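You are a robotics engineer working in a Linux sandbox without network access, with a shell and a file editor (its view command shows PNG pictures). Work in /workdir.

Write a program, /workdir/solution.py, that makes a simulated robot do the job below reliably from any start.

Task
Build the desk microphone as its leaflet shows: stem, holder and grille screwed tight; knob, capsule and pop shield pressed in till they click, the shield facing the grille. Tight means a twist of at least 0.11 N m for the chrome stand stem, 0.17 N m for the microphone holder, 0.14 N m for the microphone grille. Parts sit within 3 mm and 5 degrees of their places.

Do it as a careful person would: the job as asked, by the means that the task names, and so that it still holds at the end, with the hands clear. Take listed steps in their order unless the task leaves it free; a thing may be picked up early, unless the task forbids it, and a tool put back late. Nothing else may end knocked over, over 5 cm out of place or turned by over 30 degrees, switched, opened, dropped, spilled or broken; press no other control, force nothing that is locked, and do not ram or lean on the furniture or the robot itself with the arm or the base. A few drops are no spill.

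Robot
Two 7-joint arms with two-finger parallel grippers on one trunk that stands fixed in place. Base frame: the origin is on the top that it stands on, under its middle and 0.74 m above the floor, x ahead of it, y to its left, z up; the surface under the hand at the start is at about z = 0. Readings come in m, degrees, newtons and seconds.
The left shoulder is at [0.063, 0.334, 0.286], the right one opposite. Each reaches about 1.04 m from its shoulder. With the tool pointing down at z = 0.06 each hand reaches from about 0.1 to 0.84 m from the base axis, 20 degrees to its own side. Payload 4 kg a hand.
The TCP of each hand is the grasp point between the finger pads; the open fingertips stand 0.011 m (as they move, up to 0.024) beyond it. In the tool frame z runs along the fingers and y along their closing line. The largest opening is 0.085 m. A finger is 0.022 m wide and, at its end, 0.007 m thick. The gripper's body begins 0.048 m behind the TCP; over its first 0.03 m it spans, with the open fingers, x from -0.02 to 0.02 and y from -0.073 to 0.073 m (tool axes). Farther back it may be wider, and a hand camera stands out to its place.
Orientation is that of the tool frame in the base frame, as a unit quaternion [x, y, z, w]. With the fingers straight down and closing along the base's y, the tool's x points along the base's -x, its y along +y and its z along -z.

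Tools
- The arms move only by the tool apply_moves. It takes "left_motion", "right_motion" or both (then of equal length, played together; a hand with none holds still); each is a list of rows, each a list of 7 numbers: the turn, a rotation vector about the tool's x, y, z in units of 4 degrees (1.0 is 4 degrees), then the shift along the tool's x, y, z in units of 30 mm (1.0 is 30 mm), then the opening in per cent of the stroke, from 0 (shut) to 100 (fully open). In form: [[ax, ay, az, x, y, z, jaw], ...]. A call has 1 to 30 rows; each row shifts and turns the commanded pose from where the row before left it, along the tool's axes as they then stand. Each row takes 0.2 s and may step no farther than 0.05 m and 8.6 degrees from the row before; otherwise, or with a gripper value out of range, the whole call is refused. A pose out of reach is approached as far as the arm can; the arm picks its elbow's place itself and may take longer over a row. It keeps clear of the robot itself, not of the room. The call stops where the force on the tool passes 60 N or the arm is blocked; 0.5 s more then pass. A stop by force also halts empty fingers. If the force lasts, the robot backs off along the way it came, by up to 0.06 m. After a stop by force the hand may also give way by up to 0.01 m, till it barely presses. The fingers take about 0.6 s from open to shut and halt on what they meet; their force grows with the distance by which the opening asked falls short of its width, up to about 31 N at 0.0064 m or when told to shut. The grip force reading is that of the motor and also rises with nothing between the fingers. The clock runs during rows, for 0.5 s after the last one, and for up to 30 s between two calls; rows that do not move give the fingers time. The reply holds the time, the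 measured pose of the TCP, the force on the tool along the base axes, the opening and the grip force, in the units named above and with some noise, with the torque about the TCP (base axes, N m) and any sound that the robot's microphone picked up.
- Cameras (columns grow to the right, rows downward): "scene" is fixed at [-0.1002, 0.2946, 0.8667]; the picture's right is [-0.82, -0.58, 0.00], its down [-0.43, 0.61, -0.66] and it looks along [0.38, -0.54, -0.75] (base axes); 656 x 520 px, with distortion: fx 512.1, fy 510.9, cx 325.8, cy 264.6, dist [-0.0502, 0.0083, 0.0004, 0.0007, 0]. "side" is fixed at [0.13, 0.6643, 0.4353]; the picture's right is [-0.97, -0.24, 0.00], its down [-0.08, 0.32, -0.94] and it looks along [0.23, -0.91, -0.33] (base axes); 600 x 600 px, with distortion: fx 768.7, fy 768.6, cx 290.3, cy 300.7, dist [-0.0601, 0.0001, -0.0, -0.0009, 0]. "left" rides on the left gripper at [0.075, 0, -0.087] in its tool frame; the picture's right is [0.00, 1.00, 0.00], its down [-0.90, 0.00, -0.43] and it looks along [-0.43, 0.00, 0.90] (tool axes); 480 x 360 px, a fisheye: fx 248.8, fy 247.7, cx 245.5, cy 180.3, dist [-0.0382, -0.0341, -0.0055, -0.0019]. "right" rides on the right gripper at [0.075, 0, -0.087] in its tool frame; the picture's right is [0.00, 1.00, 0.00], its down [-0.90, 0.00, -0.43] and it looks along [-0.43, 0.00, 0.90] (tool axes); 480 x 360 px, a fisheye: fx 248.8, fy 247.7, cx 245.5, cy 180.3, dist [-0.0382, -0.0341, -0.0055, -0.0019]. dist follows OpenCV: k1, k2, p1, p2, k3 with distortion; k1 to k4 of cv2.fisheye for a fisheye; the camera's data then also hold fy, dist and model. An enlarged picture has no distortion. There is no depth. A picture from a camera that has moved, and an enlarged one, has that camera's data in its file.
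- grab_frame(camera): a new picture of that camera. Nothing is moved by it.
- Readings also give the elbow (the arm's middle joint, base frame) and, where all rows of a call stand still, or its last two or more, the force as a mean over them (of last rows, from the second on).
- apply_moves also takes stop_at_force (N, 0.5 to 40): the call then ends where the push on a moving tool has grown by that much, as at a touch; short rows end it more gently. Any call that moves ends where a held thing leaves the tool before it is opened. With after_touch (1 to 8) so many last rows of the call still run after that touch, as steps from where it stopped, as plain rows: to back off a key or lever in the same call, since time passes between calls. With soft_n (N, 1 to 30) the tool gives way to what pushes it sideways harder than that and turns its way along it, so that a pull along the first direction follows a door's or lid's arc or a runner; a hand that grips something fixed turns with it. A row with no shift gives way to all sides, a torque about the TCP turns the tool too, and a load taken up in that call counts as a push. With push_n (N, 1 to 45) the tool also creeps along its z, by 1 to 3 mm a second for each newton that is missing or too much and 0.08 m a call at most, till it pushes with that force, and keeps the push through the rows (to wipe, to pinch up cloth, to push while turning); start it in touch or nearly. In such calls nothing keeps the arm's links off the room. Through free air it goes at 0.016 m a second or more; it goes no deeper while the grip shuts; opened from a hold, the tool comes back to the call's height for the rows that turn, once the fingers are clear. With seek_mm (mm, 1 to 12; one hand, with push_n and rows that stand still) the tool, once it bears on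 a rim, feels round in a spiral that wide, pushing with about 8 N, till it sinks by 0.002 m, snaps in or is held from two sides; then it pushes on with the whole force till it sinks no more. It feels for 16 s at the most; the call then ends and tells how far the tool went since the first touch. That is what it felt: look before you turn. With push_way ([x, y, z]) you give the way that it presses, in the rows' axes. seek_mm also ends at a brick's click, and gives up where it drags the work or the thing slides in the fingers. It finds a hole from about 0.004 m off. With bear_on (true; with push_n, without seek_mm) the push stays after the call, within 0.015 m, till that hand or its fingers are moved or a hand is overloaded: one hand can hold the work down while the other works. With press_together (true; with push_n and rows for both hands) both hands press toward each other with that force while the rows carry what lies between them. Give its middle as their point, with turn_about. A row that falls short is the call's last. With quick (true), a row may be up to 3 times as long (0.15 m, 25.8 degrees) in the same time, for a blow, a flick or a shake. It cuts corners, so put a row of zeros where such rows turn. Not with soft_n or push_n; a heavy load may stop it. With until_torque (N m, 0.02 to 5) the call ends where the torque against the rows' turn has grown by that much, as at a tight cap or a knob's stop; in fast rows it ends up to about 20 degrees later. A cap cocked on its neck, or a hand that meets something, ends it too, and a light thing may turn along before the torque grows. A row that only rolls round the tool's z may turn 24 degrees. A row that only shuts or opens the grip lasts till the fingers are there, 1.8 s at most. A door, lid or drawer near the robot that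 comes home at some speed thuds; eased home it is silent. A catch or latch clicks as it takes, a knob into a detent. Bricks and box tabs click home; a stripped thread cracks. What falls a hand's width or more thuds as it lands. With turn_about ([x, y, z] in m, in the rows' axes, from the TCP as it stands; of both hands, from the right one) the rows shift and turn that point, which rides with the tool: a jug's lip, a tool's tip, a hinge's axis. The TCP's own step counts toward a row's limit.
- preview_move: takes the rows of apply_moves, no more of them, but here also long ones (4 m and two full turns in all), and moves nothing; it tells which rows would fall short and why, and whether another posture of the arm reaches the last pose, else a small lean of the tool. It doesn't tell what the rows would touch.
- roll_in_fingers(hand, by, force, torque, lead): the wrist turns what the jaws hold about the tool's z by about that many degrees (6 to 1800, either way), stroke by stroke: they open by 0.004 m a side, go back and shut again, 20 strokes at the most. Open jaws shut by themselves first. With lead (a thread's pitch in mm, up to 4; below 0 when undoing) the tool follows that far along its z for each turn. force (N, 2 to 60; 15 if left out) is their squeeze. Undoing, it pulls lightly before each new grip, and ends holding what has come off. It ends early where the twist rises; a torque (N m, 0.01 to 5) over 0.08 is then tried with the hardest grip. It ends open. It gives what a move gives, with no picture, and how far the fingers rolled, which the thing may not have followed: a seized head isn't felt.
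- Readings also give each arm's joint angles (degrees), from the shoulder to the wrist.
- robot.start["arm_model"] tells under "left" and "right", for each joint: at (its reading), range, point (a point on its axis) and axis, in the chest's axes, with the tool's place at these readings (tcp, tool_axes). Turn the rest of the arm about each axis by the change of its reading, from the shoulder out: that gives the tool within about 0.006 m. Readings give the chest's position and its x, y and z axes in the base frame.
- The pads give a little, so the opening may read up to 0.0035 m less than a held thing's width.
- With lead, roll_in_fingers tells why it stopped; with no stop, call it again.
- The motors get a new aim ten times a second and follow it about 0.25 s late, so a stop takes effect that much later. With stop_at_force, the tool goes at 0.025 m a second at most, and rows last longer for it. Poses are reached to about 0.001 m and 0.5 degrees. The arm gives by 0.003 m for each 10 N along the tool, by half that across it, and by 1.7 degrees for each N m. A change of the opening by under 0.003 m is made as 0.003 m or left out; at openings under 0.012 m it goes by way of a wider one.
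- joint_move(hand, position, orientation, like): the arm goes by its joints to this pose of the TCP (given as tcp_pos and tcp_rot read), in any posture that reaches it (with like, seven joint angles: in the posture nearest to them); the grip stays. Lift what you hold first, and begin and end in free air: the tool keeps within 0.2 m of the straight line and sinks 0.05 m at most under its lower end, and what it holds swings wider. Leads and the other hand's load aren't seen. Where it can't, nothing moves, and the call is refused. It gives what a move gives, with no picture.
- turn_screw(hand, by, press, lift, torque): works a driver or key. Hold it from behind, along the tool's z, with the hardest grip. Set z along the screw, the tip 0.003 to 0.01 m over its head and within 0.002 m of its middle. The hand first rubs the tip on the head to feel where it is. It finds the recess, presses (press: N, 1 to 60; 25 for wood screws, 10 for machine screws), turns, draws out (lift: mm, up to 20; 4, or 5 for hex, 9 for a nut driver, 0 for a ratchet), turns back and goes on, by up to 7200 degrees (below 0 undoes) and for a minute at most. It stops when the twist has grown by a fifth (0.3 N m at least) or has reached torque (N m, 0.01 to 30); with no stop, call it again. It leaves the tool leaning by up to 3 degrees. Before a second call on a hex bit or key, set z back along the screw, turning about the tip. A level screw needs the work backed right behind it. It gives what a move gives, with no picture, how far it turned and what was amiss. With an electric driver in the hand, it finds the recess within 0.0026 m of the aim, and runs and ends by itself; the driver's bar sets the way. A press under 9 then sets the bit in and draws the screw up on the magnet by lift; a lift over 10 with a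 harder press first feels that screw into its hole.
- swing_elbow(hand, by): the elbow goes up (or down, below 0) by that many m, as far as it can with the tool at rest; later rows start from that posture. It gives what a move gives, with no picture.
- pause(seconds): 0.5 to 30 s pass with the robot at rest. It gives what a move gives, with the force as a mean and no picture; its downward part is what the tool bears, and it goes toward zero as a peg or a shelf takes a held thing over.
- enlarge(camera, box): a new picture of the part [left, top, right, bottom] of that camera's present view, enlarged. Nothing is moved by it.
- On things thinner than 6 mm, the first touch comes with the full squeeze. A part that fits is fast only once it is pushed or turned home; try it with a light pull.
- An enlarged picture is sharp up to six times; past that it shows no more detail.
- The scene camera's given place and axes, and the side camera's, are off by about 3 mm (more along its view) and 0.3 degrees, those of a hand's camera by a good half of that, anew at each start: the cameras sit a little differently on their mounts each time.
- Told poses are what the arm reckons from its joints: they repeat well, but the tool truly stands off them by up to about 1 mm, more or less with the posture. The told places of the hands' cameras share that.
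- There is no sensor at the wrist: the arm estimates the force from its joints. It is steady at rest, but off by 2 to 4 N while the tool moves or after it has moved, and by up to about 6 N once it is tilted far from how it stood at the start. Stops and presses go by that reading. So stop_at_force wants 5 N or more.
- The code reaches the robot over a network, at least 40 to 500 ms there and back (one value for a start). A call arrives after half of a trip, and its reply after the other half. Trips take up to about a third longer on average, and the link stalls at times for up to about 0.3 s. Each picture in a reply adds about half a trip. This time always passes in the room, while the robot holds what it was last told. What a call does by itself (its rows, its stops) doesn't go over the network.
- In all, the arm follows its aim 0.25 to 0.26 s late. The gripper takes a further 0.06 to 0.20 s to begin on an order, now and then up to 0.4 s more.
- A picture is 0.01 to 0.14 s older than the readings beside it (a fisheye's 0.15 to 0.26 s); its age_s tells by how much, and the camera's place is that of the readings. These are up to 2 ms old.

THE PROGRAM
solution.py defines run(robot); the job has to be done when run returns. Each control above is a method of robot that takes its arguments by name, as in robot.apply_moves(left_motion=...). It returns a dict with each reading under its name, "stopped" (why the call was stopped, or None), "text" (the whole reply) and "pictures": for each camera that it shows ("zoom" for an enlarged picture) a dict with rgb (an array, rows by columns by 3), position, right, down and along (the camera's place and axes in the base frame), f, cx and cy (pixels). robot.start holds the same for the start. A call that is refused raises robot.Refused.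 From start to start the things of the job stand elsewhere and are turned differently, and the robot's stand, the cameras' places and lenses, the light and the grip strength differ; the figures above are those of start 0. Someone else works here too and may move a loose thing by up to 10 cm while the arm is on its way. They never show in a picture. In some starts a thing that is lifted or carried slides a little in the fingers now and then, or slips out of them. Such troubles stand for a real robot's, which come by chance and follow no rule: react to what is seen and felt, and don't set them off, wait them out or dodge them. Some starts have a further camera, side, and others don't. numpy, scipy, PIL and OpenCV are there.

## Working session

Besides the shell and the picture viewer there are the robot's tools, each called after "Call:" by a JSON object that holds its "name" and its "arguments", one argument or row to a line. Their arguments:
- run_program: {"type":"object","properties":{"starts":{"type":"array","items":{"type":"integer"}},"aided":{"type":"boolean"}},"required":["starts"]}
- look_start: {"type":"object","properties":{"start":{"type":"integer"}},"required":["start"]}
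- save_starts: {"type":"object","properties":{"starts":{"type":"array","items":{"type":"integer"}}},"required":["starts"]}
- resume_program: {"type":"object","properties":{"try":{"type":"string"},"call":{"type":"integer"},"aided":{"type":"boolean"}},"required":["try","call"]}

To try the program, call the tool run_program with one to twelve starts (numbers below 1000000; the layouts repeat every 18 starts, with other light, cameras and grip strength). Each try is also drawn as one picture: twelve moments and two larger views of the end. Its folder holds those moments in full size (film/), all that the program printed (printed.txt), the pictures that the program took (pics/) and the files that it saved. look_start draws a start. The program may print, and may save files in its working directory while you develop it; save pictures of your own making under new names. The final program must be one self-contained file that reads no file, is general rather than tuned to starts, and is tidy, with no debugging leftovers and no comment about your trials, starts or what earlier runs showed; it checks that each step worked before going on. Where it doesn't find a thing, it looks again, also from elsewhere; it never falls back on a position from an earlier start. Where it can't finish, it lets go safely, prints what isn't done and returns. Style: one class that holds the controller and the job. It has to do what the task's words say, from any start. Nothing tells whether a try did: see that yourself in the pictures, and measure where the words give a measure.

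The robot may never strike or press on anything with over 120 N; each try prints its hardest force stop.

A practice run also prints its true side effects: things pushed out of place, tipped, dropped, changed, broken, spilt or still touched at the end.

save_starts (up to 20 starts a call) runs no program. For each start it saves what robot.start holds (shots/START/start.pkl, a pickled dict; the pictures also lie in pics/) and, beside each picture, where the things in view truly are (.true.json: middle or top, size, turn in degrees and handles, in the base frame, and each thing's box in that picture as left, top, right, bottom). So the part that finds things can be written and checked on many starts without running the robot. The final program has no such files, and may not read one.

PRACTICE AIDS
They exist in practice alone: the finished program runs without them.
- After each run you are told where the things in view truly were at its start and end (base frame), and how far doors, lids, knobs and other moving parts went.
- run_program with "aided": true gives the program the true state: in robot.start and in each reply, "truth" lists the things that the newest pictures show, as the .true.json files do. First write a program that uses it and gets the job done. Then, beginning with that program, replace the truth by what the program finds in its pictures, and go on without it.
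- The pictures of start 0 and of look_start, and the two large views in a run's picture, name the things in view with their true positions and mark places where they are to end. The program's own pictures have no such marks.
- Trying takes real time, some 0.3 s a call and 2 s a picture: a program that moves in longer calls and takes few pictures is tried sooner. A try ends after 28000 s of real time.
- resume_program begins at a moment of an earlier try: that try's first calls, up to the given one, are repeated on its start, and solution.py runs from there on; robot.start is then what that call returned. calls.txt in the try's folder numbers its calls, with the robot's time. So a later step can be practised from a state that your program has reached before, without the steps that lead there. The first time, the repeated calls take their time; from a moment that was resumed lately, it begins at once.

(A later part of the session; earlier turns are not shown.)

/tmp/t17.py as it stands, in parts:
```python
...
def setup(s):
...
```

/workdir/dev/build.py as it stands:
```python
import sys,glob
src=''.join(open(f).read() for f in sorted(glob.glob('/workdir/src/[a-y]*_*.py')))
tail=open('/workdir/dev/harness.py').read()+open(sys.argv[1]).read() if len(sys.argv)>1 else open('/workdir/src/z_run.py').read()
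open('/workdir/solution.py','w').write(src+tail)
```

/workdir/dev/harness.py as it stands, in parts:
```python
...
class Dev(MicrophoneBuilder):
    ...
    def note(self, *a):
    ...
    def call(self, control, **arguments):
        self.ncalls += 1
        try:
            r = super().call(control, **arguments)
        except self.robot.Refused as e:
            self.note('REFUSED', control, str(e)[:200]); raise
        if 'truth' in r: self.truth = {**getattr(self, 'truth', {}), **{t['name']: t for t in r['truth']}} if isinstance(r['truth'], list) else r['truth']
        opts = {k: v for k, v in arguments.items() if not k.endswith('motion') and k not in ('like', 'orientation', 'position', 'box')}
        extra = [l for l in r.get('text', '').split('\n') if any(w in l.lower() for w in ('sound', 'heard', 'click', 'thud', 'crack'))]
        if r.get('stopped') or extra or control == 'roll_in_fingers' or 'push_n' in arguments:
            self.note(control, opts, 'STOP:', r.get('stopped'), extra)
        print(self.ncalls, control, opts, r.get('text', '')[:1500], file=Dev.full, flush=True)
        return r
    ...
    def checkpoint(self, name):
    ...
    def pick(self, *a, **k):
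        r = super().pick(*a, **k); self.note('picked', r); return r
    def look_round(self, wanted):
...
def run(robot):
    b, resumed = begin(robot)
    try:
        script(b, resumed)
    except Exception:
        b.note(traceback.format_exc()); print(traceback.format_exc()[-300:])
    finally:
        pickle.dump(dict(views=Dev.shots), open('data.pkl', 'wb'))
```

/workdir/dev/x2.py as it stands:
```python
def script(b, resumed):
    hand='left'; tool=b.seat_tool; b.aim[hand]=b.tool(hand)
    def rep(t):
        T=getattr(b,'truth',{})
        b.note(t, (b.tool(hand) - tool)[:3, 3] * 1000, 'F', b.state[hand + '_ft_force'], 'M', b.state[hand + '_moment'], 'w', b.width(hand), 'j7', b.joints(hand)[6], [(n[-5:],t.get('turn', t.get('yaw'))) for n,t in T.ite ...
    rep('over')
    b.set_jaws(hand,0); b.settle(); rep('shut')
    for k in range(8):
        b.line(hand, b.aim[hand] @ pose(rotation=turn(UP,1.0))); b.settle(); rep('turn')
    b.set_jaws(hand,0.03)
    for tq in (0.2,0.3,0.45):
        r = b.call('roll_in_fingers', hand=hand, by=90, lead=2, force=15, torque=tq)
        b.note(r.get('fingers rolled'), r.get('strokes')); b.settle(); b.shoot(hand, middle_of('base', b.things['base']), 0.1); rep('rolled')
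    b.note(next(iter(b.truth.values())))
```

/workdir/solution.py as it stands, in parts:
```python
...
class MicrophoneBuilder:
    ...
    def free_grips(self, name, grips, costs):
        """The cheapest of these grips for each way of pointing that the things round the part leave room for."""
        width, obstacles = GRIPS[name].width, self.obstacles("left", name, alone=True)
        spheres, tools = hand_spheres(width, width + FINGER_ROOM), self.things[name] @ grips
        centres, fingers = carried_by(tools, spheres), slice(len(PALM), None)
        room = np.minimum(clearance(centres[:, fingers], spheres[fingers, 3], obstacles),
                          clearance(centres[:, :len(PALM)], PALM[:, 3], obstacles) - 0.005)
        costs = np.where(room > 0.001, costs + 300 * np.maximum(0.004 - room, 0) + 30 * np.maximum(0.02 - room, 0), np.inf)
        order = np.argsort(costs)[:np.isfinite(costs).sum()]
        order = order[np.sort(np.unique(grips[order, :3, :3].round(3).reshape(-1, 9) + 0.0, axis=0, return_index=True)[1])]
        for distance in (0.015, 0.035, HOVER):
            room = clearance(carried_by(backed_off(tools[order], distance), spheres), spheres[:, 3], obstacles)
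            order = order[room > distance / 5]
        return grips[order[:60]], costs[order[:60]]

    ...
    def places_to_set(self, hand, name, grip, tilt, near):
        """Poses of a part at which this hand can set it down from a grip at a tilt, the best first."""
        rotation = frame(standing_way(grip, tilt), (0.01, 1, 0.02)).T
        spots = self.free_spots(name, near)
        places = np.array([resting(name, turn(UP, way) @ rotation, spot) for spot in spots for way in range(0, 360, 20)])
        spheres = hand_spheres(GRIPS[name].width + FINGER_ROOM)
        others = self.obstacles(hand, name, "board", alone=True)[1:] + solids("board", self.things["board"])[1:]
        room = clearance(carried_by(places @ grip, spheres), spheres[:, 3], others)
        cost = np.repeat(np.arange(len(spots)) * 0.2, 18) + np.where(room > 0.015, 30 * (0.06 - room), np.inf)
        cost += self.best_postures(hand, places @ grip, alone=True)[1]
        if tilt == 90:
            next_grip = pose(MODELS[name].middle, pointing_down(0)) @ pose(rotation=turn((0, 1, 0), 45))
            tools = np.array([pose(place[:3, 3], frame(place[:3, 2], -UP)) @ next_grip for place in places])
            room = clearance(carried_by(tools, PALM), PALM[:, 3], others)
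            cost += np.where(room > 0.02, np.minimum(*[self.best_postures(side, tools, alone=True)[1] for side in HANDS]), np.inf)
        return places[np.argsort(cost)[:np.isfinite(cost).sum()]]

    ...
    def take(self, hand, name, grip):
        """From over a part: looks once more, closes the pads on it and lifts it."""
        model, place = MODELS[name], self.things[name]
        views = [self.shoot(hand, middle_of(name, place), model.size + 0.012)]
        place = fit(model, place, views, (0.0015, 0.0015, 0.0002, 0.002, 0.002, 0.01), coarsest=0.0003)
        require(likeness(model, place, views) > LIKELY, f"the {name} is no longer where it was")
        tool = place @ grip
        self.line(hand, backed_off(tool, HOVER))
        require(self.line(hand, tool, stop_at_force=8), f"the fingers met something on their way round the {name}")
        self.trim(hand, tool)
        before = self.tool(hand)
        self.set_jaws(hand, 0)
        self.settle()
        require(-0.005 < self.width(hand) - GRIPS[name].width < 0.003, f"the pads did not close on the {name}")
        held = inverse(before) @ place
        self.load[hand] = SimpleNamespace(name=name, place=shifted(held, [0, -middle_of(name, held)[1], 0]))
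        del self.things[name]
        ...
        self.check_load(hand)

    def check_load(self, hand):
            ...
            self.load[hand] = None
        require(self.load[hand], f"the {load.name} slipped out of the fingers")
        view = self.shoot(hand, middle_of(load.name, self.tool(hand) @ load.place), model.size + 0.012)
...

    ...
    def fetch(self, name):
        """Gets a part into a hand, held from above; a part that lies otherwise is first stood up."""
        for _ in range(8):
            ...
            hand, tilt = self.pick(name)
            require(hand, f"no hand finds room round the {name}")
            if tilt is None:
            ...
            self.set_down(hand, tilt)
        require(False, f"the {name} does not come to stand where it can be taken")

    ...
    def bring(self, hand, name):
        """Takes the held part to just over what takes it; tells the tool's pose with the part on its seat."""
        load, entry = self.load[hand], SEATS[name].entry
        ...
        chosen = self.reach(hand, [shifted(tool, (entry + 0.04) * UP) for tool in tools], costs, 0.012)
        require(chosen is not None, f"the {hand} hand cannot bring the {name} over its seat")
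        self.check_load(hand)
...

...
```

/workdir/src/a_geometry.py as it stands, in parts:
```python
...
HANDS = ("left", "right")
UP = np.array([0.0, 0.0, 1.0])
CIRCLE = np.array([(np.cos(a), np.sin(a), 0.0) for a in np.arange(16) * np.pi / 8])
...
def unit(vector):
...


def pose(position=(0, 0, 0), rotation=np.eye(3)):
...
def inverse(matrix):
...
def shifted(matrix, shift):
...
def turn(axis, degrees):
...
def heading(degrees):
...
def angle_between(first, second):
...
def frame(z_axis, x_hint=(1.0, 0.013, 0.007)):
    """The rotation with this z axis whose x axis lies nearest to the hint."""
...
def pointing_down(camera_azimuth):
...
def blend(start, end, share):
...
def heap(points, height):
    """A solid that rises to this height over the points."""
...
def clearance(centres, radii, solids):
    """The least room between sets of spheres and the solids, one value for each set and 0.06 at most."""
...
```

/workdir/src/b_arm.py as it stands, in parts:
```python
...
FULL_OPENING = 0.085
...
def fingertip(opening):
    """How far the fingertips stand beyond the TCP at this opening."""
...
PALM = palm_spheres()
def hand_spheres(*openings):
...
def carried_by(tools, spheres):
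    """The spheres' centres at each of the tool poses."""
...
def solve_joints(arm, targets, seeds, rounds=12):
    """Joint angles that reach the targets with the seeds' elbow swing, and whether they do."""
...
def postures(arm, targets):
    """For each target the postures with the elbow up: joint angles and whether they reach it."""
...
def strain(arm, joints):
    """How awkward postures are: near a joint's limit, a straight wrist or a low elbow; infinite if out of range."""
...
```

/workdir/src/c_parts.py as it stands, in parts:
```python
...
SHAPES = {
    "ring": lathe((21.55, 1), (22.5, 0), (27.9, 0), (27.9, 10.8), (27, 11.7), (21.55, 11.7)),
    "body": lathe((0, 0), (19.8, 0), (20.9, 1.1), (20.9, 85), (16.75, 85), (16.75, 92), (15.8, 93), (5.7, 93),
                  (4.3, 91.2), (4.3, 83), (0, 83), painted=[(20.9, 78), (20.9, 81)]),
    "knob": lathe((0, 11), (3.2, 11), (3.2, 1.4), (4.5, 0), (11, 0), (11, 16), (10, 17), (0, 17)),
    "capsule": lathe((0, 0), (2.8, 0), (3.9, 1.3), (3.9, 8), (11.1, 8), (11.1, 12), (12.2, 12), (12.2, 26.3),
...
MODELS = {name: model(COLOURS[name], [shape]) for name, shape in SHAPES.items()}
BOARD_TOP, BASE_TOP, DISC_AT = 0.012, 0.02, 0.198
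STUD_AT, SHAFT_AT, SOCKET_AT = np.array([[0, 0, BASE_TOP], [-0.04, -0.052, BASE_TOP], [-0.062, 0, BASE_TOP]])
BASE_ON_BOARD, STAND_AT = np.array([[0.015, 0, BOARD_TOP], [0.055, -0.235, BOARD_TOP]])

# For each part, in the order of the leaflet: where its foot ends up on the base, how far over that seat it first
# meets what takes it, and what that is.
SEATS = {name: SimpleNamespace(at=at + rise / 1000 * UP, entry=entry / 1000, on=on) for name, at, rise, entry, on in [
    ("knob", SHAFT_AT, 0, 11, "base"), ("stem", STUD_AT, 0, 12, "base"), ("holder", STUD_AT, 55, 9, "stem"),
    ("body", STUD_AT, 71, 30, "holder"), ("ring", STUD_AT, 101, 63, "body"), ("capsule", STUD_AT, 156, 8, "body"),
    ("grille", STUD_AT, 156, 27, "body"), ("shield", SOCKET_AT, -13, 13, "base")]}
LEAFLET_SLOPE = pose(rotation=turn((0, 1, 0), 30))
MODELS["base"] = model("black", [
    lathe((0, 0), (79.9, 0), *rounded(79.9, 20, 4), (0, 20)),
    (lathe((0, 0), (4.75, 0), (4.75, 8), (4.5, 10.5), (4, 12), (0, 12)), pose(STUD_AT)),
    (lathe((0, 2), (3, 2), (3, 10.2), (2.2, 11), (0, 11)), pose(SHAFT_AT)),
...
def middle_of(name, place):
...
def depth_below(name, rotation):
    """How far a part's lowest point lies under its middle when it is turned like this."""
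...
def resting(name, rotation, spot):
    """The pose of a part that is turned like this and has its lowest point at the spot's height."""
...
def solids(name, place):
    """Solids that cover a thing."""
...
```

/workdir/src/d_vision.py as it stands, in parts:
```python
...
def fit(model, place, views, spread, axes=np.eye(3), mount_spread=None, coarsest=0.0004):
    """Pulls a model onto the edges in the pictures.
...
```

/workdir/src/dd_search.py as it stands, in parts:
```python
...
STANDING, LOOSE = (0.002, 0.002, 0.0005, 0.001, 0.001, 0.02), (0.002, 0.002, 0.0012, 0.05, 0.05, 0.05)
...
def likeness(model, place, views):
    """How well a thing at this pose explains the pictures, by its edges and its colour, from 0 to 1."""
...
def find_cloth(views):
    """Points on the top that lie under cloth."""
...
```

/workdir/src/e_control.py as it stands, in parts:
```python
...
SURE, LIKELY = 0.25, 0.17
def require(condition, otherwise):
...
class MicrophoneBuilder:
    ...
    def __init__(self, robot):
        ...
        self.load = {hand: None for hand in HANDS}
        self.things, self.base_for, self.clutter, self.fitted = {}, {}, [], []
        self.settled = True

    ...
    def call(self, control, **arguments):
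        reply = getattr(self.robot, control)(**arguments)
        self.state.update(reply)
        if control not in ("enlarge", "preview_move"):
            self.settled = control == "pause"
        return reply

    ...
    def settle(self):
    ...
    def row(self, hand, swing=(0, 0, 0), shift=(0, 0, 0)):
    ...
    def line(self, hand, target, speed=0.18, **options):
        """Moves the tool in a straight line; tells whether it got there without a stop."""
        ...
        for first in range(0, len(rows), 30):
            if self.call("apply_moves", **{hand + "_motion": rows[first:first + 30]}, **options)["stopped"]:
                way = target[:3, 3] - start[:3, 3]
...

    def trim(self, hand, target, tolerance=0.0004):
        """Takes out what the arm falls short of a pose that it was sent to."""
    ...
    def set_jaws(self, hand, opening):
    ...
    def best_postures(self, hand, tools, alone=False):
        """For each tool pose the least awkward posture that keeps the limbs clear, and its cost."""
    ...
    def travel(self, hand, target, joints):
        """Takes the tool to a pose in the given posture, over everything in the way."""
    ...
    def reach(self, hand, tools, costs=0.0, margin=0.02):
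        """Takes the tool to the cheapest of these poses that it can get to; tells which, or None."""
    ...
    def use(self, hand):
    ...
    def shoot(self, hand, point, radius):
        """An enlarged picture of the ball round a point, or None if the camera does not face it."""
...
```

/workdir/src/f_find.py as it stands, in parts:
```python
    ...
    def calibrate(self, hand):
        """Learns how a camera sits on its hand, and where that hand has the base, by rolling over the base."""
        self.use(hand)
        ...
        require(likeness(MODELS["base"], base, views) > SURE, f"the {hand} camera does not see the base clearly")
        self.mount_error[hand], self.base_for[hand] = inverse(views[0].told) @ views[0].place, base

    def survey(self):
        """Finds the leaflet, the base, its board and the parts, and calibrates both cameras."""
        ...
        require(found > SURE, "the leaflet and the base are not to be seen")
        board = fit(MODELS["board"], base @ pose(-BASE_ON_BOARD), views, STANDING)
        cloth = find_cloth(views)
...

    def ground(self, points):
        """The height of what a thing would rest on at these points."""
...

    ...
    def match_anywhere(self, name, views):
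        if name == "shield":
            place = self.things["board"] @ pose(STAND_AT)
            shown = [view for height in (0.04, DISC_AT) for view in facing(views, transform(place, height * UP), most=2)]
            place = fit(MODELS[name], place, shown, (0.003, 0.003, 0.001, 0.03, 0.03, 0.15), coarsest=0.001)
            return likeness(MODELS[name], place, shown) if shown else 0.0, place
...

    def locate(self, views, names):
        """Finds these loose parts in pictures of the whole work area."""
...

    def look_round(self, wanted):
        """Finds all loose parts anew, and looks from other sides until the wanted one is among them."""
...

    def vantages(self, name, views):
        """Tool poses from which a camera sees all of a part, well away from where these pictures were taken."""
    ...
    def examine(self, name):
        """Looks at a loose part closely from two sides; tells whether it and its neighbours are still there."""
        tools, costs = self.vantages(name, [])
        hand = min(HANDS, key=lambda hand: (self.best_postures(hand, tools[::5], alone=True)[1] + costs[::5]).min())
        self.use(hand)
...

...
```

```bash
cd /workdir; cat > src/de_grips.py <<'E'


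# ---------------------------------------------------------------- grips

# For each part: the width that the pads close on, the stretch of its height that they may take, and how high
# over its foot the fingertips stand when it is held from above to be fitted.
GRIPS = {name: SimpleNamespace(width=width / 1000, low=low / 1000, high=high / 1000, tips=tips / 1000)
         for name, (width, low, high, tips) in dict(
             knob=(22, 0, 16, 3), stem=(18, 22, 55, 30), holder=(51, 13, 46, 22), body=(42, 20, 85, 60),
             ring=(56, 0, 11, 2.5), capsule=(24.5, 12, 26, 11.5), grille=(41, 12, 38, 15), shield=(6, 0, 0, 212)).items()}
FINGER_ROOM, HOVER = 0.012, 0.07


def grips_from_above(name):
    """Tool poses in a part's frame that hold it along its axis, and their costs."""
    grip = GRIPS[name]
    ways = (90, 270) if name == "shield" else range(0, 360, 15)
    rises = np.repeat([0, 0.002, 0.004], len(ways))
    return np.array([pose((grip.tips + rise + fingertip(grip.width)) * UP, pointing_down(way))
                     for rise, way in zip(rises, cycle(ways))]), 300 * rises


def standing_way(grip, tilt):
    """Which way is up in a part's frame when it is set down from a grip, with its axis at this tilt."""
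    return np.cos(np.radians(tilt)) * UP - np.sin(np.radians(tilt)) * unit(grip[:3, 2] * [1, 1, 0])


def overhang(name, grips, spheres, tilt):
    """How far the hand comes under the lowest point of a part that it sets down at this tilt, for grips alike in turn."""
    up = standing_way(grips[0], tilt)
    lowest = ((carried_by(grips, spheres) - MODELS[name].middle) @ up - spheres[:, 3]).min(1)
    return -lowest - depth_below(name, frame(up).T)


def all_round(place, grips, costs):
    """These grips, alike in turn, at each spin about the part's axis in which the hand comes from above."""
    found, found_costs = [grips[:0]], [costs[:0]]
    for way in range(0, 360, 15) if len(grips) else ():
        spun = pose(rotation=turn(UP, way)) @ grips
        pointing = place[:3, :3] @ spun[0, :3, :3]
        slant, roll = angle_between(pointing[:, 2], -UP), abs(angle_between(pointing[:, 1], UP) - 90)
        if slant < 66 and roll < 33:
            found.append(spun)
            found_costs.append(costs + (slant / 50) ** 4 + roll / 15)
    return np.concatenate(found), np.concatenate(found_costs)


def leaning_grips(name, place, tilt):
    """Tool poses in a part's frame that can take it as it rests and set it down at this tilt, and their costs."""
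    grip, shape, along = GRIPS[name], SHAPES[name], np.arange(-0.03, 0.03, 0.001)
    spheres = hand_spheres(grip.width, grip.width + FINGER_ROOM)
    drop = 0.003 if tilt == 90 or name in ("knob", "ring") else -0.0015
    heights = np.arange(grip.low - 0.01, grip.high + 0.01, max(0.0015, (grip.high - grip.low) / 12))
    asides, heights = (a.reshape(-1, 1) for a in np.meshgrid(np.arange(-0.009, 0.01, 0.0015), heights))
    found = []
    for lean in (lean for lean in range(-165, 181, 15) if abs(abs(lean) - tilt) <= 60):
        cos, sin, _ = heading(lean)
        x, z, level = asides * cos + along * sin, asides * sin - along * cos, heights + along
        touched = (np.abs(x) < 0.009) & (z < 0.009) & (z > -0.026)
        holding = touched & (level > grip.low) & (level < grip.high)
        contact = 0.001 * holding.sum(1)
        sound = contact >= min(0.009, 0.4 * (grip.high - grip.low))
        if shape.radius > grip.width / 2 + 0.0004:
            sound &= ~(touched & (level < grip.low)).any(1)
        rotation = pointing_down(0) @ turn((0, 1, 0), lean)
        offsets = asides * [cos, 0, sin] + (fingertip(grip.width) - 0.011) * UP
        tools = np.array([pose(spot, rotation) for spot in heights * UP - offsets @ rotation.T])
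        under = overhang(name, tools, spheres, tilt)
        sound &= (under < drop) & (clearance(carried_by(tools, PALM), PALM[:, 3], solids(name, pose())) > 0.004)
        cost = (100 * np.maximum(0.02 - contact, 0) + 200 * np.maximum(0.004 + under, 0) + 30 * np.abs(asides[:, 0])
                + 30 * np.abs((level * holding).sum(1) / np.maximum(holding.sum(1), 1) - shape.height / 2)
                + ((abs(lean) - tilt) / 50) ** 4)
        found.append(all_round(place, tools[sound], cost[sound]))
    return [np.concatenate(column) for column in zip(*found)]


def grips_by_the_ends(name, place):
    """Tool poses in the frame of a lying part that hold it between its foot and its top, and their costs."""
    height = SHAPES[name].height
    asides, depths = (a.ravel() for a in np.meshgrid([-0.004, -0.002, 0, 0.002, 0.004], [0.004, 0.006, 0.008]))
    tools = np.array([pose((depth - fingertip(height), aside, height / 2), frame((1, 0, 0), (0, 1, 0)))
                      for aside, depth in zip(asides, depths)])
    return all_round(place, tools, 150 * (np.abs(asides) + 0.008 - depths))


def grip_choices(name, place):
    """Sets of grips to try in turn: the tilt to set the part down at, the width held, the tool poses and their costs.

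    A tilt of None stands for the grip from above with which the part is fitted.
    """
    width, tilt = GRIPS[name].width, angle_between(place[:3, 2], UP)
    if tilt < 35:
        yield None, width, *grips_from_above(name)
    if name != "shield":
        for goal in (0, 90, 180):
            yield goal, width, *leaning_grips(name, place, goal)
        if 60 < tilt < 120 and SHAPES[name].height < FULL_OPENING - FINGER_ROOM:
            yield 90, SHAPES[name].height, *grips_by_the_ends(name, place)


def squeezed(name, place, by_the_ends):
    """A part's pose in the tool frame once the pads have centred it and set it square to them."""
    middle, axis = middle_of(name, place) * [1, 0, 1], place[:3, 2] * ([0, 1, 0] if by_the_ends else [1, 0, 1])
    rotation = frame(axis, place[:3, 0])
    return pose(middle - rotation @ MODELS[name].middle, rotation)


def way_out(tool):
    """The way up that keeps a thing midway between the pads."""
    closing = tool[..., :3, 1]
    return unit(UP - closing * closing[..., 2:])


def backed_off(tools, distance):
    tools = np.array(tools)
    tools[..., :3, 3] += distance * way_out(tools)
    return tools
E
cat > src/g_handle.py <<'E'

    # ------------------------------------------------------------ picking up and setting down

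    def free_grips(self, name, width, opening, grips, costs):
        """The cheapest of these grips for each way of pointing that the things round the part leave room for."""
        obstacles, spheres = self.obstacles("left", name, alone=True), hand_spheres(width, opening)
        tools, fingers = self.things[name] @ grips, slice(len(PALM), None)
        centres = carried_by(tools, spheres)
        room = np.minimum(clearance(centres[:, fingers], spheres[fingers, 3], obstacles),
                          clearance(centres[:, :len(PALM)], PALM[:, 3], obstacles) - 0.005)
        costs = np.where(room > 0.001, costs + 300 * np.maximum(0.004 - room, 0) + 30 * np.maximum(0.02 - room, 0), np.inf)
        order = np.argsort(costs)[:np.isfinite(costs).sum()]
        order = order[np.sort(np.unique(grips[order, :3, :3].round(3).reshape(-1, 9) + 0.0, axis=0, return_index=True)[1])]
        for distance, least in ((0.015, 0.001), (0.035, 0.004), (HOVER, 0.006)):
            order = order[clearance(carried_by(backed_off(tools[order], distance), spheres), spheres[:, 3], obstacles) > least]
        return grips[order[:60]], costs[order[:60]]

    def free_spots(self, name, near):
        """Level places with room round them and over them, the handiest first."""
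        grid = np.stack(np.meshgrid(np.arange(0.17, 0.48, 0.02), np.arange(-0.5, 0.45, 0.02), [0.0]), -1).reshape(-1, 3)
        grid[:, 2] = self.ground(grid)
        level = (self.ground(grid[:, None] + (MODELS[name].size + 0.008) * CIRCLE) == grid[:, 2:]).all(1)
        others = self.obstacles("left", name, "board", alone=True)[1:] + solids("board", self.things["board"])[1:]
        room = clearance(grid[:, None] + np.outer([0.012, 0.05, 0.13, 0.22], UP), np.array([0.045, 0.045, 0.07, 0.07]), others)
        cost = (30 * (0.06 - room) + 1.5 * np.linalg.norm(grid - near, axis=1)
                + 2 * np.linalg.norm(grid - self.things["base"][:3, 3], axis=1))
        spots = []
        for spot in grid[np.argsort(np.where(level & (room > 0), cost, np.inf))[:(level & (room > 0)).sum()]]:
            if len(spots) < 6 and all(np.linalg.norm(spot - other) > 0.06 for other in spots):
                spots.append(spot)
        return spots

    def places_to_set(self, hand, name, grip, width, tilt, near):
        """Poses of a part at which this hand can set it down from a grip at a tilt, the best first."""
        rotation = frame(standing_way(grip, tilt), (0.01, 1, 0.02)).T
        spots = self.free_spots(name, near)
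        places = np.array([resting(name, turn(UP, way) @ rotation, spot) for spot in spots for way in range(0, 360, 20)])
        spheres = hand_spheres(width + FINGER_ROOM)
        others = self.obstacles(hand, name, "board", alone=True)[1:] + solids("board", self.things["board"])[1:]
        room = clearance(carried_by(places @ grip, spheres), spheres[:, 3], others)
        cost = np.repeat(np.arange(len(spots)) * 0.2, 18) + np.where(room > 0.015, 30 * (0.06 - room), np.inf)
        cost += self.best_postures(hand, places @ grip, alone=True)[1]
        if tilt == 90:
            next_grip = pose(MODELS[name].middle, pointing_down(0)) @ pose(rotation=turn((0, 1, 0), 45))
            tools = np.array([pose(place[:3, 3], frame(place[:3, 2], -UP)) @ next_grip for place in places])
            room = clearance(carried_by(tools, PALM), PALM[:, 3], others)
            cost += np.where(room > 0.02, np.minimum(*[self.best_postures(side, tools, alone=True)[1] for side in HANDS]), np.inf)
        return places[np.argsort(cost)[:np.isfinite(cost).sum()]]

    def plan_pick(self, name, choices):
        """Ways to take a part with one of these sets of grips: hand, grip, posture over it, and where it goes next."""
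        place = self.things[name]
        for (tilt, width, grips, costs), finger_room in ((c, room) for c in choices for room in (FINGER_ROOM, FINGER_ROOM / 2)):
            opening = min(width + finger_room, FULL_OPENING)
            grips, costs = self.free_grips(name, width, opening, grips, costs) if len(grips) else (grips, costs)
            options = []
            for hand in HANDS if len(grips) else ():
                joints, cost = self.best_postures(hand, backed_off(place @ grips, HOVER), alone=True)
                below, reached = solve_joints(self.arms[hand], place @ grips, joints)
                cost += costs + np.where(reached, strain(self.arms[hand], below), np.inf)
                options += [(cost[k], hand, grips[k], joints[k]) for k in np.flatnonzero(np.isfinite(cost))]
            for _, hand, grip, joints in sorted(options, key=lambda option: option[0])[:8]:
                if tilt is None or len(self.places_to_set(hand, name, grip, width, tilt, place[:3, 3])):
                    yield SimpleNamespace(hand=hand, grip=grip, joints=joints, width=width, opening=opening, tilt=tilt)

    def pick(self, name):
        """Takes a loose part and lifts it; tells how, or None if no hand gets at it."""
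        for plan in self.plan_pick(name, grip_choices(name, self.things[name])):
            self.use(plan.hand)
            self.set_jaws(plan.hand, plan.opening)
            if self.travel(plan.hand, backed_off(self.things[name] @ plan.grip, HOVER), plan.joints):
                self.take(plan.hand, name, plan.grip, plan.width)
                return plan
        return None

    def take(self, hand, name, grip, width):
        """From over a part: looks once more, closes the pads on it and lifts it."""
        model, place = MODELS[name], self.things[name]
        views = [self.shoot(hand, middle_of(name, place), model.size + 0.012)]
        place = fit(model, place, views, (0.0015, 0.0015, 0.0002, 0.002, 0.002, 0.01), coarsest=0.0003)
        require(likeness(model, place, views) > LIKELY, f"the {name} is no longer where it was")
        tool = place @ grip
        self.line(hand, backed_off(tool, HOVER))
        require(self.line(hand, tool, stop_at_force=8), f"the fingers met something on their way round the {name}")
        self.trim(hand, tool)
        held = squeezed(name, inverse(self.tool(hand)) @ place, width != GRIPS[name].width)
        self.set_jaws(hand, 0)
        self.settle()
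        require(-0.005 < self.width(hand) - width < 0.003, f"the pads did not close on the {name}")
        self.load[hand] = SimpleNamespace(name=name, place=held, width=width)
        del self.things[name]
        self.line(hand, backed_off(self.aim[hand], HOVER), speed=0.1)
        self.check_load(hand)

    def check_load(self, hand):
        """Sees how the part sits in the fingers now; it may have slid or turned between the pads."""
        load = self.load[hand]
        model = MODELS[load.name]
        self.settle()
        if self.width(hand) < max(load.width - 0.006, 0.002):
            self.load[hand] = None
        require(self.load[hand], f"the {load.name} slipped out of the fingers")
        view = self.shoot(hand, middle_of(load.name, self.tool(hand) @ load.place), model.size + 0.02)
        view.carried, pads, best = [], pose(0.013 * UP), (0.0, None)
        for drop, swing in product((0, 0.004, 0.008, 0.013, -0.004), (0, -8, 8)):
            start = shifted(view.tool @ pads @ pose(rotation=turn((0, 1, 0), swing)) @ inverse(pads) @ load.place,
                            -drop * way_out(view.tool))
            place = fit(model, start, [view], (0.001, 0.0003, 0.001, 0.003, 0.03, 0.003), view.tool[:3, :3])
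            seen = likeness(model, place, [view]) * (0.9 if drop or swing else 1)
            best = max(best, (seen, place), key=lambda entry: entry[0])
        require(best[0] > LIKELY, f"the {load.name} is not to be seen in the fingers")
        load.seen, load.place = best[0], inverse(view.tool) @ best[1]

    def let_go(self, hand, place):
        """Opens the fingers from the held part, which then has this pose, and draws back."""
        load = self.load[hand]
        self.things[load.name], self.load[hand] = place, None
        self.set_jaws(hand, load.width + FINGER_ROOM)
        self.line(hand, backed_off(self.aim[hand], HOVER), speed=0.08)

    def set_down(self, hand, tilt):
        """Sets the held part down at a free spot, with its axis at this tilt."""
        load = self.load[hand]
        name, grip = load.name, inverse(load.place)
        places = self.places_to_set(hand, name, grip, load.width, tilt, self.tool(hand)[:3, 3])[:12]
        chosen = self.reach(hand, backed_off(places @ grip, 0.04), np.arange(len(places)), 0.012) if len(places) else None
        require(chosen is not None, f"there is no free spot for the {name}")
        self.check_load(hand)
        grip = inverse(load.place)
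        under = overhang(name, grip[None], hand_spheres(load.width, load.width + FINGER_ROOM), tilt)[0]
        tool = shifted(places[chosen] @ grip, max(under + 0.001, 0) * UP)
        self.line(hand, backed_off(tool, 0.03))
        self.line(hand, shifted(tool, 0.004 * UP), stop_at_force=8)
        self.trim(hand, shifted(tool, 0.004 * UP))
        self.line(hand, shifted(self.aim[hand], -0.004 * UP), speed=0.01, stop_at_force=5)
        self.settle()
        self.let_go(hand, places[chosen])

    def fetch(self, name):
        """Gets a part into a hand, held from above; a part that lies otherwise is first stood up."""
        for _ in range(8):
            if name not in self.things or not self.examine(name):
                self.look_round(name)
                continue
            plan = self.pick(name)
            require(plan, f"no hand finds room round the {name}")
            if plan.tilt is None:
                return plan.hand
            self.set_down(plan.hand, plan.tilt)
        require(False, f"the {name} does not come to stand where it can be taken")
E
cat > /tmp/t16.py <<'E'
import sys; sys.path.insert(0,'/tmp')
from t17 import *
for s in list(TH)[int(sys.argv[1])::2]:
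    b=setup(s); line=f'{s%18}: '; t0=time.time()
    for n in SEATS:
        steps=''
        for k in range(4):
            r=next(b.plan_pick(n,grip_choices(n,b.things[n])),None)
            if r is None: steps+='FAIL'; break
            steps+=r.hand[0]+('E' if r.width!=GRIPS[n].width else '')+('n' if r.opening-r.width<0.01 else '')+('' if r.tilt is None else f'{r.tilt}>')
            if r.tilt is None: break
            b.things[n]=b.places_to_set(r.hand,n,r.grip,r.width,r.tilt,b.things[n][:3,3])[0]
        line+=f'{n[:4]} {steps} | '; b.things[n]=b.things['base']@pose(SEATS[n].at)
    print(line,f'{time.time()-t0:.0f}s',flush=True)
E
(OMP_NUM_THREADS=1 python3 /tmp/t16.py 0 > /tmp/o0 2>&1 &  OMP_NUM_THREADS=1 python3 /tmp/t16.py 1 > /tmp/o1 2>&1; wait); cat /tmp/o0 /tmp/o1 | sort -n
```

```text
0: knob r | stem rE90>r0>l | hold r | body l | ring l0>l | caps r | gril r0>l0>l0>l0> | shie r |  10s
1: knob l | stem r0>l0>l0>l0> | hold r | body r | ring l | caps l | gril l90>r0>l | shie r |  9s
2: knob r | stem l0>l0>l0>l0> | hold r | body r0>r | ring r | caps r | gril l90>l0>l | shie r |  9s
3: knob l0>l | stem r0>l0>l0>l0> | hold r | body l | ring l | caps l | gril r0>l | shie r |  8s
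4: knob l | stem l0>l0>l0>l0> | hold r | body r | ring l | caps l90>l0>l | gril l0>r | shie r |  9s
5: knob l0>l0>l0>l0> | stem l0>r | hold l | body l0>r | ring r | caps l0>l | gril l0>r | shie r |  9s
6: knob l | stem r0>r | hold r | body l90>r0>l | ring l | caps l | gril r0>l | shie r |  4s
7: knob l | stem r90>r0>l | hold l0>l | body r | ring l | caps l | gril r0>l | shie r |  3s
8: knob l | stem r90>l0>l | hold l | body r | ring r | caps l0>r | gril r0>l | shie r |  6s
9: knob l | stem r0>l0>l0>l0> | hold r | body l0>r0>r0>r0> | ring l | caps l0>l0>l0>l0> | gril r0>r | shie r |  22s
10: knob r90>r0>r | stem lE90>r0>r | hold r | body l | ring l0>l | caps l0>l | gril r0>l | shie r |  8s
11: knob r | stem r0>l | hold r | body l | ring r | caps l | gril r0>l | shie r |  2s
12: knob l0>l0>l0>l0> | stem l90>r0>l0>l0> | hold r | body r | ring r0>r | caps r0>r | gril r0>l | shie r |  15s
13: knob l0>r | stem r90>l0>r | hold r | body l | ring r | caps l | gril r0>r | shie r |  4s
14: knob l | stem l0>r | hold l | body r | ring r0>r | caps l | gril r90>l0>r | shie r |  4s
15: knob l | stem l0>r0>r0>r0> | hold r | body l0>r0>l | ring r | caps l | gril r0>l | shie r |  9s
16: knob l | stem l0>l | hold l | body r90>r0>l | ring r | caps l90>l0>l | gril r0>l | shie r |  6s
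17: knob l | stem r0>l | hold l | body l | ring r | caps r0>l | gril r0>l | shie r |  4s
```

```bash
cd /workdir; cat > /tmp/t19.py <<'E'
import sys; sys.path.insert(0,'/tmp')
from t17 import *
for s,n in ((1,'stem'),(23,'knob'),(27,'body'),(0,'grille')):
    b=setup(s)
    r=next(b.plan_pick(n,grip_choices(n,b.things[n])))
    P=b.things[n]=b.places_to_set(r.hand,n,r.grip,r.width,r.tilt,b.things[n][:3,3])[0]
    G,c=grips_from_above(n); w=GRIPS[n].width; g,cc=b.free_grips(n,w,w+0.012,G,c); print(s,n,P[:3,3],P[:3,2],len(g))
    for h in HANDS:
        J,ok=postures(b.arms[h],backed_off(P@g,HOVER)); st=strain(b.arms[h],J); print(h,ok.sum(),np.isfinite(st)[ok].sum(),J[0,0],ok[0,0], np.isfinite(b.best_postures(h,backed_off(P@g,HOVER),alone=True)[1]).sum())
print(b.arms['left'].low,b.arms['left'].high)
E
python3 /tmp/t19.py
```

```text
1 stem [ 0.25 -0.38  0.  ] [0. 0. 1.] 24
left 0 0 [ 74.906  87.076   0.    -19.882  -0.011 112.024 -45.485] False 0
right 240 0 [-15.141   5.163   0.    144.526  -0.009  30.307 -14.291] True 0
23 knob [ 0.25 -0.42  0.  ] [0. 0. 1.] 24
left 0 0 [ 75.699  91.938   0.    -25.323   0.005 111.919 -26.252] False 0
right 240 0 [-25.773  12.33    0.    145.164   0.006  22.503 -23.686] True 0
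27 body [0.33  0.    0.012] [0. 0. 1.] 24
left 240 202 [  50.506   25.094    0.     102.834    0.005   52.073 -161.081] True 24
right 240 199 [ 50.512  25.088   0.    102.834  -0.006  52.076  60.068] True 24
0 grille [0.37  0.04  0.012] [0. 0. 1.] 24
left 240 200 [ 42.932  29.104   0.    106.534   0.002  44.362 -18.495] True 24
right 240 203 [ 49.897  35.005   0.     94.908   0.001  50.076 -74.322] True 24
[-175. -126. -175.    2. -175. -117. -175.] [175. 126. 175. 145. 175. 117. 175.]
```

```bash
cd /workdir; python3 - <<'E'
p='src/g_handle.py'; s=open(p).read()
s=s.replace('''        cost = (30 * (0.06 - room) + 1.5''','''        aways = np.array([np.linalg.norm((grid - arm.point[0])[:, :2], axis=1) for arm in self.arms.values()])
        usable = level & (room > 0) & ((aways > 0.27) & (aways < 0.68)).any(0)
        cost = (30 * (0.06 - room) + 1.5''')
s=s.replace('''grid[np.argsort(np.where(level & (room > 0), cost, np.inf))[:(level & (room > 0)).sum()]]:''','''grid[usable][np.argsort(cost[usable])]:''')
open(p,'w').write(s)
E
(OMP_NUM_THREADS=1 python3 /tmp/t16.py 0 > /tmp/o0 2>&1 &  OMP_NUM_THREADS=1 python3 /tmp/t16.py 1 > /tmp/o1 2>&1; wait); cat /tmp/o0 /tmp/o1 | sort -n
```

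```text
0: knob r | stem rE90>r0>l | hold r | body l | ring l0>l | caps r | gril r0>r | shie r |  4s
1: knob l | stem r0>r | hold r | body r | ring l | caps l | gril l90>r0>l | shie r |  3s
2: knob r | stem l0>r | hold r | body r0>r | ring r | caps r | gril l90>l0>l | shie r |  3s
3: knob l0>r | stem r0>r | hold r | body l | ring l | caps l | gril r0>l | shie r |  3s
4: knob l | stem l0>r | hold r | body r | ring l | caps l90>l0>l | gril l0>r | shie r |  3s
5: knob l0>l | stem l0>r | hold l | body l0>r | ring r | caps l0>l | gril l0>r | shie r |  6s
6: knob l | stem r0>r | hold r | body l90>r0>l | ring l | caps l | gril r0>l | shie r |  4s
7: knob l | stem r90>r0>l | hold l0>l | body r | ring l | caps l | gril r0>l | shie r |  3s
8: knob l | stem r90>l0>l | hold l | body r | ring r | caps l0>l | gril r0>l | shie r |  5s
9: knob l | stem r0>r | hold r | body l0>r | ring l | caps l0>l | gril r0>r | shie r |  4s
10: knob r90>r0>r | stem lE90>r0>r | hold r | body l | ring l0>l | caps l0>l | gril r0>l | shie r |  8s
11: knob r | stem r0>l | hold r | body l | ring r | caps l | gril r0>l | shie r |  1s
12: knob l0>l | stem l90>r0>r | hold r | body r | ring r0>r | caps r0>r | gril r0>l | shie r |  7s
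13: knob l0>r | stem r90>l0>r | hold r | body l | ring r | caps l | gril r0>r | shie r |  4s
14: knob l | stem l0>r | hold l | body r | ring r0>r | caps l | gril r90>l0>r | shie r |  4s
15: knob l | stem l0>l | hold r | body l0>l | ring r | caps l | gril r0>l | shie r |  2s
16: knob l | stem l0>r | hold l | body r90>r0>l | ring r | caps l90>l0>l | gril r0>r | shie r |  6s
17: knob l | stem r0>l | hold l | body l | ring r | caps r0>l | gril r0>l | shie r |  4s
```

```bash
cd /workdir; python3 - <<'E'
p='src/c_parts.py'; s=open(p).read()
old=s[s.index('# For each part, in the order'):s.index('LEAFLET_SLOPE =')]
new='''# For each part, in the order of the leaflet: where its foot ends up on the base, how far over that seat it first
# meets the rim of what takes it, and which thing shows best where that is.
SEATS = {name: SimpleNamespace(at=at + rise / 1000 * UP, entry=entry / 1000, on=on) for name, at, rise, entry, on in [
    ("knob", SHAFT_AT, 2.5, 8.5, "base"), ("stem", STUD_AT, 0, 12, "base"), ("holder", STUD_AT, 55, 9, "base"),
    ("body", STUD_AT, 71, 30, "holder"), ("ring", STUD_AT, 101, 55, "body"), ("capsule", STUD_AT, 156, 8, "body"),
    ("grille", STUD_AT, 156, 8, "body"), ("shield", SOCKET_AT, -13, 13, "base")]}
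TIGHT = dict(stem=0.11, holder=0.17, grille=0.14)
CLICKING = ("knob", "capsule", "shield")
PITCH_MM = 2.0
'''
s=s.replace(old,new); open(p,'w').write(s)

p='src/f_find.py'; s=open(p).read()
s=s.replace('''        """Learns how a camera sits on its hand, and where that hand has the base, by rolling over the base."""''','''        """Learns how a camera sits on its hand by rolling it over the base; tells where that hand has the base."""''')
s=s.replace('''        self.mount_error[hand], self.base_for[hand] = inverse(views[0].told) @ views[0].place, base
''','''        self.mount_error[hand] = inverse(views[0].told) @ views[0].place
        return base

    def put_base(self, place):
        """Takes the base, with all that is fitted on it, to stand level on the board at this place."""
        self.things["base"] = pose([*place[:2, 3], BOARD_TOP], frame(UP, place[:3, 0]))
        self.things.update({name: self.seat(name) for name in self.fitted})

    def seat(self, name):
        return self.things["base"] @ pose(SEATS[name].at)
''')
old=s[s.index('        board = fit(MODELS["board"]'):s.index('    def ground(')]
new='''        self.put_base(base)
        board = fit(MODELS["board"], self.things["base"] @ pose(-BASE_ON_BOARD), views, STANDING)
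        cloth = find_cloth(views)
        self.clutter = [heap(cloth, 0.05)] if len(cloth) > 10 else []
        self.things.update(leaflet=leaflet, wall=pose((board[0, 3] + 0.4, 0, 0)), board=board)
        self.locate(views, ["shield", *SHAPES])
        bases = [self.calibrate(hand) for hand in sorted(HANDS, key=lambda hand: abs(self.tool(hand)[1, 3]))]
        self.put_base(blend(*bases, 0.5))
        self.things["board"] = pose([*(board + self.things["base"] - base)[:2, 3], 0], frame(UP, board[:3, 0]))

'''
s=s.replace(old,new)
s=s.replace('''        tools, costs = self.vantages(name, [])
''','''        if name == "shield":
            return self.examine_shield()
        tools, costs = self.vantages(name, [])
''')
open(p,'w').write(s)

p='src/e_control.py'; s=open(p).read()
s=s.replace('''        self.things, self.base_for, self.clutter, self.fitted = {}, {}, [], []
        self.settled = True''','''        self.things, self.clutter, self.fitted = {}, [], []
        self.settled, self.heard = True, ""''')
s=s.replace('''        self.state.update(reply)
''','''        self.state.update(reply)
        self.heard += " ".join(line for line in reply["text"].splitlines() if line.startswith("heard"))
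''')
open(p,'w').write(s)
E
cat > src/h_fit.py <<'E'

    # ------------------------------------------------------------ fitting

    def sight_seat(self, hand, name):
        """Where a part's seat is, as this hand's camera has it from where it stands."""
        on = SEATS[name].on
        model, place = MODELS[on], self.things[on]
        views = [self.shoot(hand, middle_of(on, place), model.size + 0.015)]
        sway = 0.004 if on == "body" else 0.0005
        found = fit(model, place, views, (0.0015, 0.0015, 0.0001, sway, sway, 0.01))
        self.seen = likeness(model, found, views)
        require(self.seen > LIKELY, f"the {on} is not to be seen where it should be")
        seat = found @ inverse(place) @ self.seat(name)
        if on == "base":
            self.put_base(found)
        return pose([*seat[:2, 3], self.seat(name)[2, 3]], frame(UP, self.things["base"][:3, 0]))

    def bring(self, hand, name):
        """Takes the held part to just over what takes it; tells the tool's pose with the part on its seat."""
        load, entry = self.load[hand], SEATS[name].entry
        spins = np.array([pose(rotation=turn(UP, way)) for way in ([0] if name == "shield" else range(0, 360, 15))])
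        tools = self.seat(name) @ spins @ inverse(load.place)
        spheres = hand_spheres(load.width + FINGER_ROOM)
        room = clearance(carried_by(tools, spheres), spheres[:, 3], self.obstacles(hand, "base", *self.fitted))
        wrists = self.best_postures(hand, tools)[0][:, 6]
        costs = np.where(room > 0.004, 60 * (0.06 - room) + np.abs(wrists + 40) / 60, np.inf)
        chosen = self.reach(hand, [shifted(tool, (entry + 0.04) * UP) for tool in tools], costs, 0.012)
        require(chosen is not None, f"the {hand} hand cannot bring the {name} over its seat")
        self.check_load(hand)
        require(name not in TIGHT or (angle_between(load.place[:3, 2], -UP) < 2 and np.hypot(*load.place[:2, 3]) < 0.0015),
                f"the {name} sits askew in the fingers")
        tool = self.sight_seat(hand, name) @ spins[chosen] @ inverse(load.place)
        self.line(hand, shifted(tool, (entry + 0.004) * UP), speed=0.06, stop_at_force=8)
        self.trim(hand, shifted(tool, (entry + 0.004) * UP), 0.0003)
        return tool

    def upthrust(self, hand):
        self.settle()
        return self.state[hand + "_ft_force"][2]

    def ease(self, hand, free):
        """Draws a pushing tool up till its force reads about as it did in free air."""
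        for _ in range(4):
            push = self.upthrust(hand) - free
            if push > 4:
                self.call("apply_moves", **{hand + "_motion": [self.row(hand, shift=self.aim[hand][2, :3] * (push - 2) / 2400)]})
        self.aim[hand] = self.tool(hand)

    def bear_down(self, hand, force, **options):
        self.call("apply_moves", **{hand + "_motion": [self.row(hand)] * 6}, push_n=force,
                  push_way=(-self.aim[hand][2, :3]).tolist(), **options)
        self.aim[hand] = self.tool(hand)

    def enter(self, hand, name, tool):
        """Lowers the held part till it bears on something, and feels for the way in if that is only the rim."""
        def height():
            return self.tool(hand)[2, 3] - tool[2, 3]

        self.line(hand, shifted(self.aim[hand], -(height() + 0.003) * UP), speed=0.012, stop_at_force=5)
        self.settle()
        self.note('entered', (self.tool(hand) - tool)[:3, 3] * 1000, self.state[hand + '_ft_force'])
        if height() > SEATS[name].entry - 0.0012:
            self.bear_down(hand, 10, seek_mm=3)
            self.note('sought', (self.tool(hand) - tool)[:3, 3] * 1000, self.state[hand + '_ft_force'])
        require(height() < SEATS[name].entry - 0.0012, f"the {name} does not find its way in")

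    def press(self, hand, name):
        for force in (12, 18, 24, 30, 36):
            if "snap" not in self.heard:
                self.bear_down(hand, force)
                self.note('pressed', force, self.tool(hand)[:3, 3] * 1000, self.state[hand + '_ft_force'])
        require("snap" in self.heard, f"the {name} does not click in")

    def screw(self, hand, name):
        reply = self.call("roll_in_fingers", hand=hand, by=1620, lead=PITCH_MM, force=15, torque=1.45 * TIGHT[name])
        self.aim[hand] = self.tool(hand)
        self.note('rolled', reply['fingers rolled'], reply['strokes'], self.tool(hand)[:3, 3] * 1000)
        require("torque asked for" in (reply["stopped"] or ""), f"the {name} does not come tight")

    def fit_part(self, name):
        hand = self.fetch(name)
        self.checkpoint(name + 'held')
        tool = self.bring(hand, name)
        free, self.heard = self.upthrust(hand), ""
        self.seat_tool, self.hand = tool, hand; self.checkpoint(name + 'over')
        self.enter(hand, name, tool)
        if name in CLICKING:
            self.press(hand, name)
        self.ease(hand, free)
        if name in TIGHT:
            self.screw(hand, name)
        self.note('done', (self.tool(hand) - tool)[:3, 3] * 1000)
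        self.let_go(hand, self.seat(name))
        self.fitted.append(name)
        self.shoot(hand, middle_of(name, self.seat(name)), MODELS[name].size + 0.02)
        self.checkpoint(name)

    def examine_shield(self):
        return True
E
python3 - <<'E'
p='/workdir/dev/harness.py'; s=open(p).read()
s=s.replace("""        except self.robot.Refused as e:
""","""        except self.robot.Refused as e:
            self.ncalls -= 1; self.note('from', self.joints(arguments.get('hand', 'left')), 'to', np.array(arguments.get('like', [])))
""")
s=s.replace("self.note('picked', r)","self.note('picked', r and (r.hand, r.tilt, r.width, r.opening))")
s=s.replace("""    def look_round(""","""    def sight_seat(self, hand, name):
        old = self.seat(name); r = super().sight_seat(hand, name); self.note('seat', name, (r - old)[:3, 3] * 1000, 'seen %.2f' % self.seen); return r
    def look_round(""")
s=s.replace("if r.get('stopped') or extra or control == 'roll_in_fingers' or 'push_n' in arguments:","if r.get('stopped') or extra or control == 'roll_in_fingers' or 'seek_mm' in arguments:")
s=s.replace("'STOP:', r.get('stopped'), extra)","'STOP:', (r.get('stopped') or '').split(';')[0][:150], extra)")
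s=s.replace("print(traceback.format_exc()[-300:])","print(traceback.format_exc().strip().split('\\n')[-1])")
open(p,'w').write(s)
E
cat > dev/x3.py <<'E'

def script(b, resumed):
    if not resumed:
        b.tag = 'survey'; b.survey(); b.checkpoint('survey')
    for name in SEATS:
        if name not in b.fitted:
            b.fit_part(name)
E
python3 dev/build.py dev/x3.py
```

```text
(no output)
```

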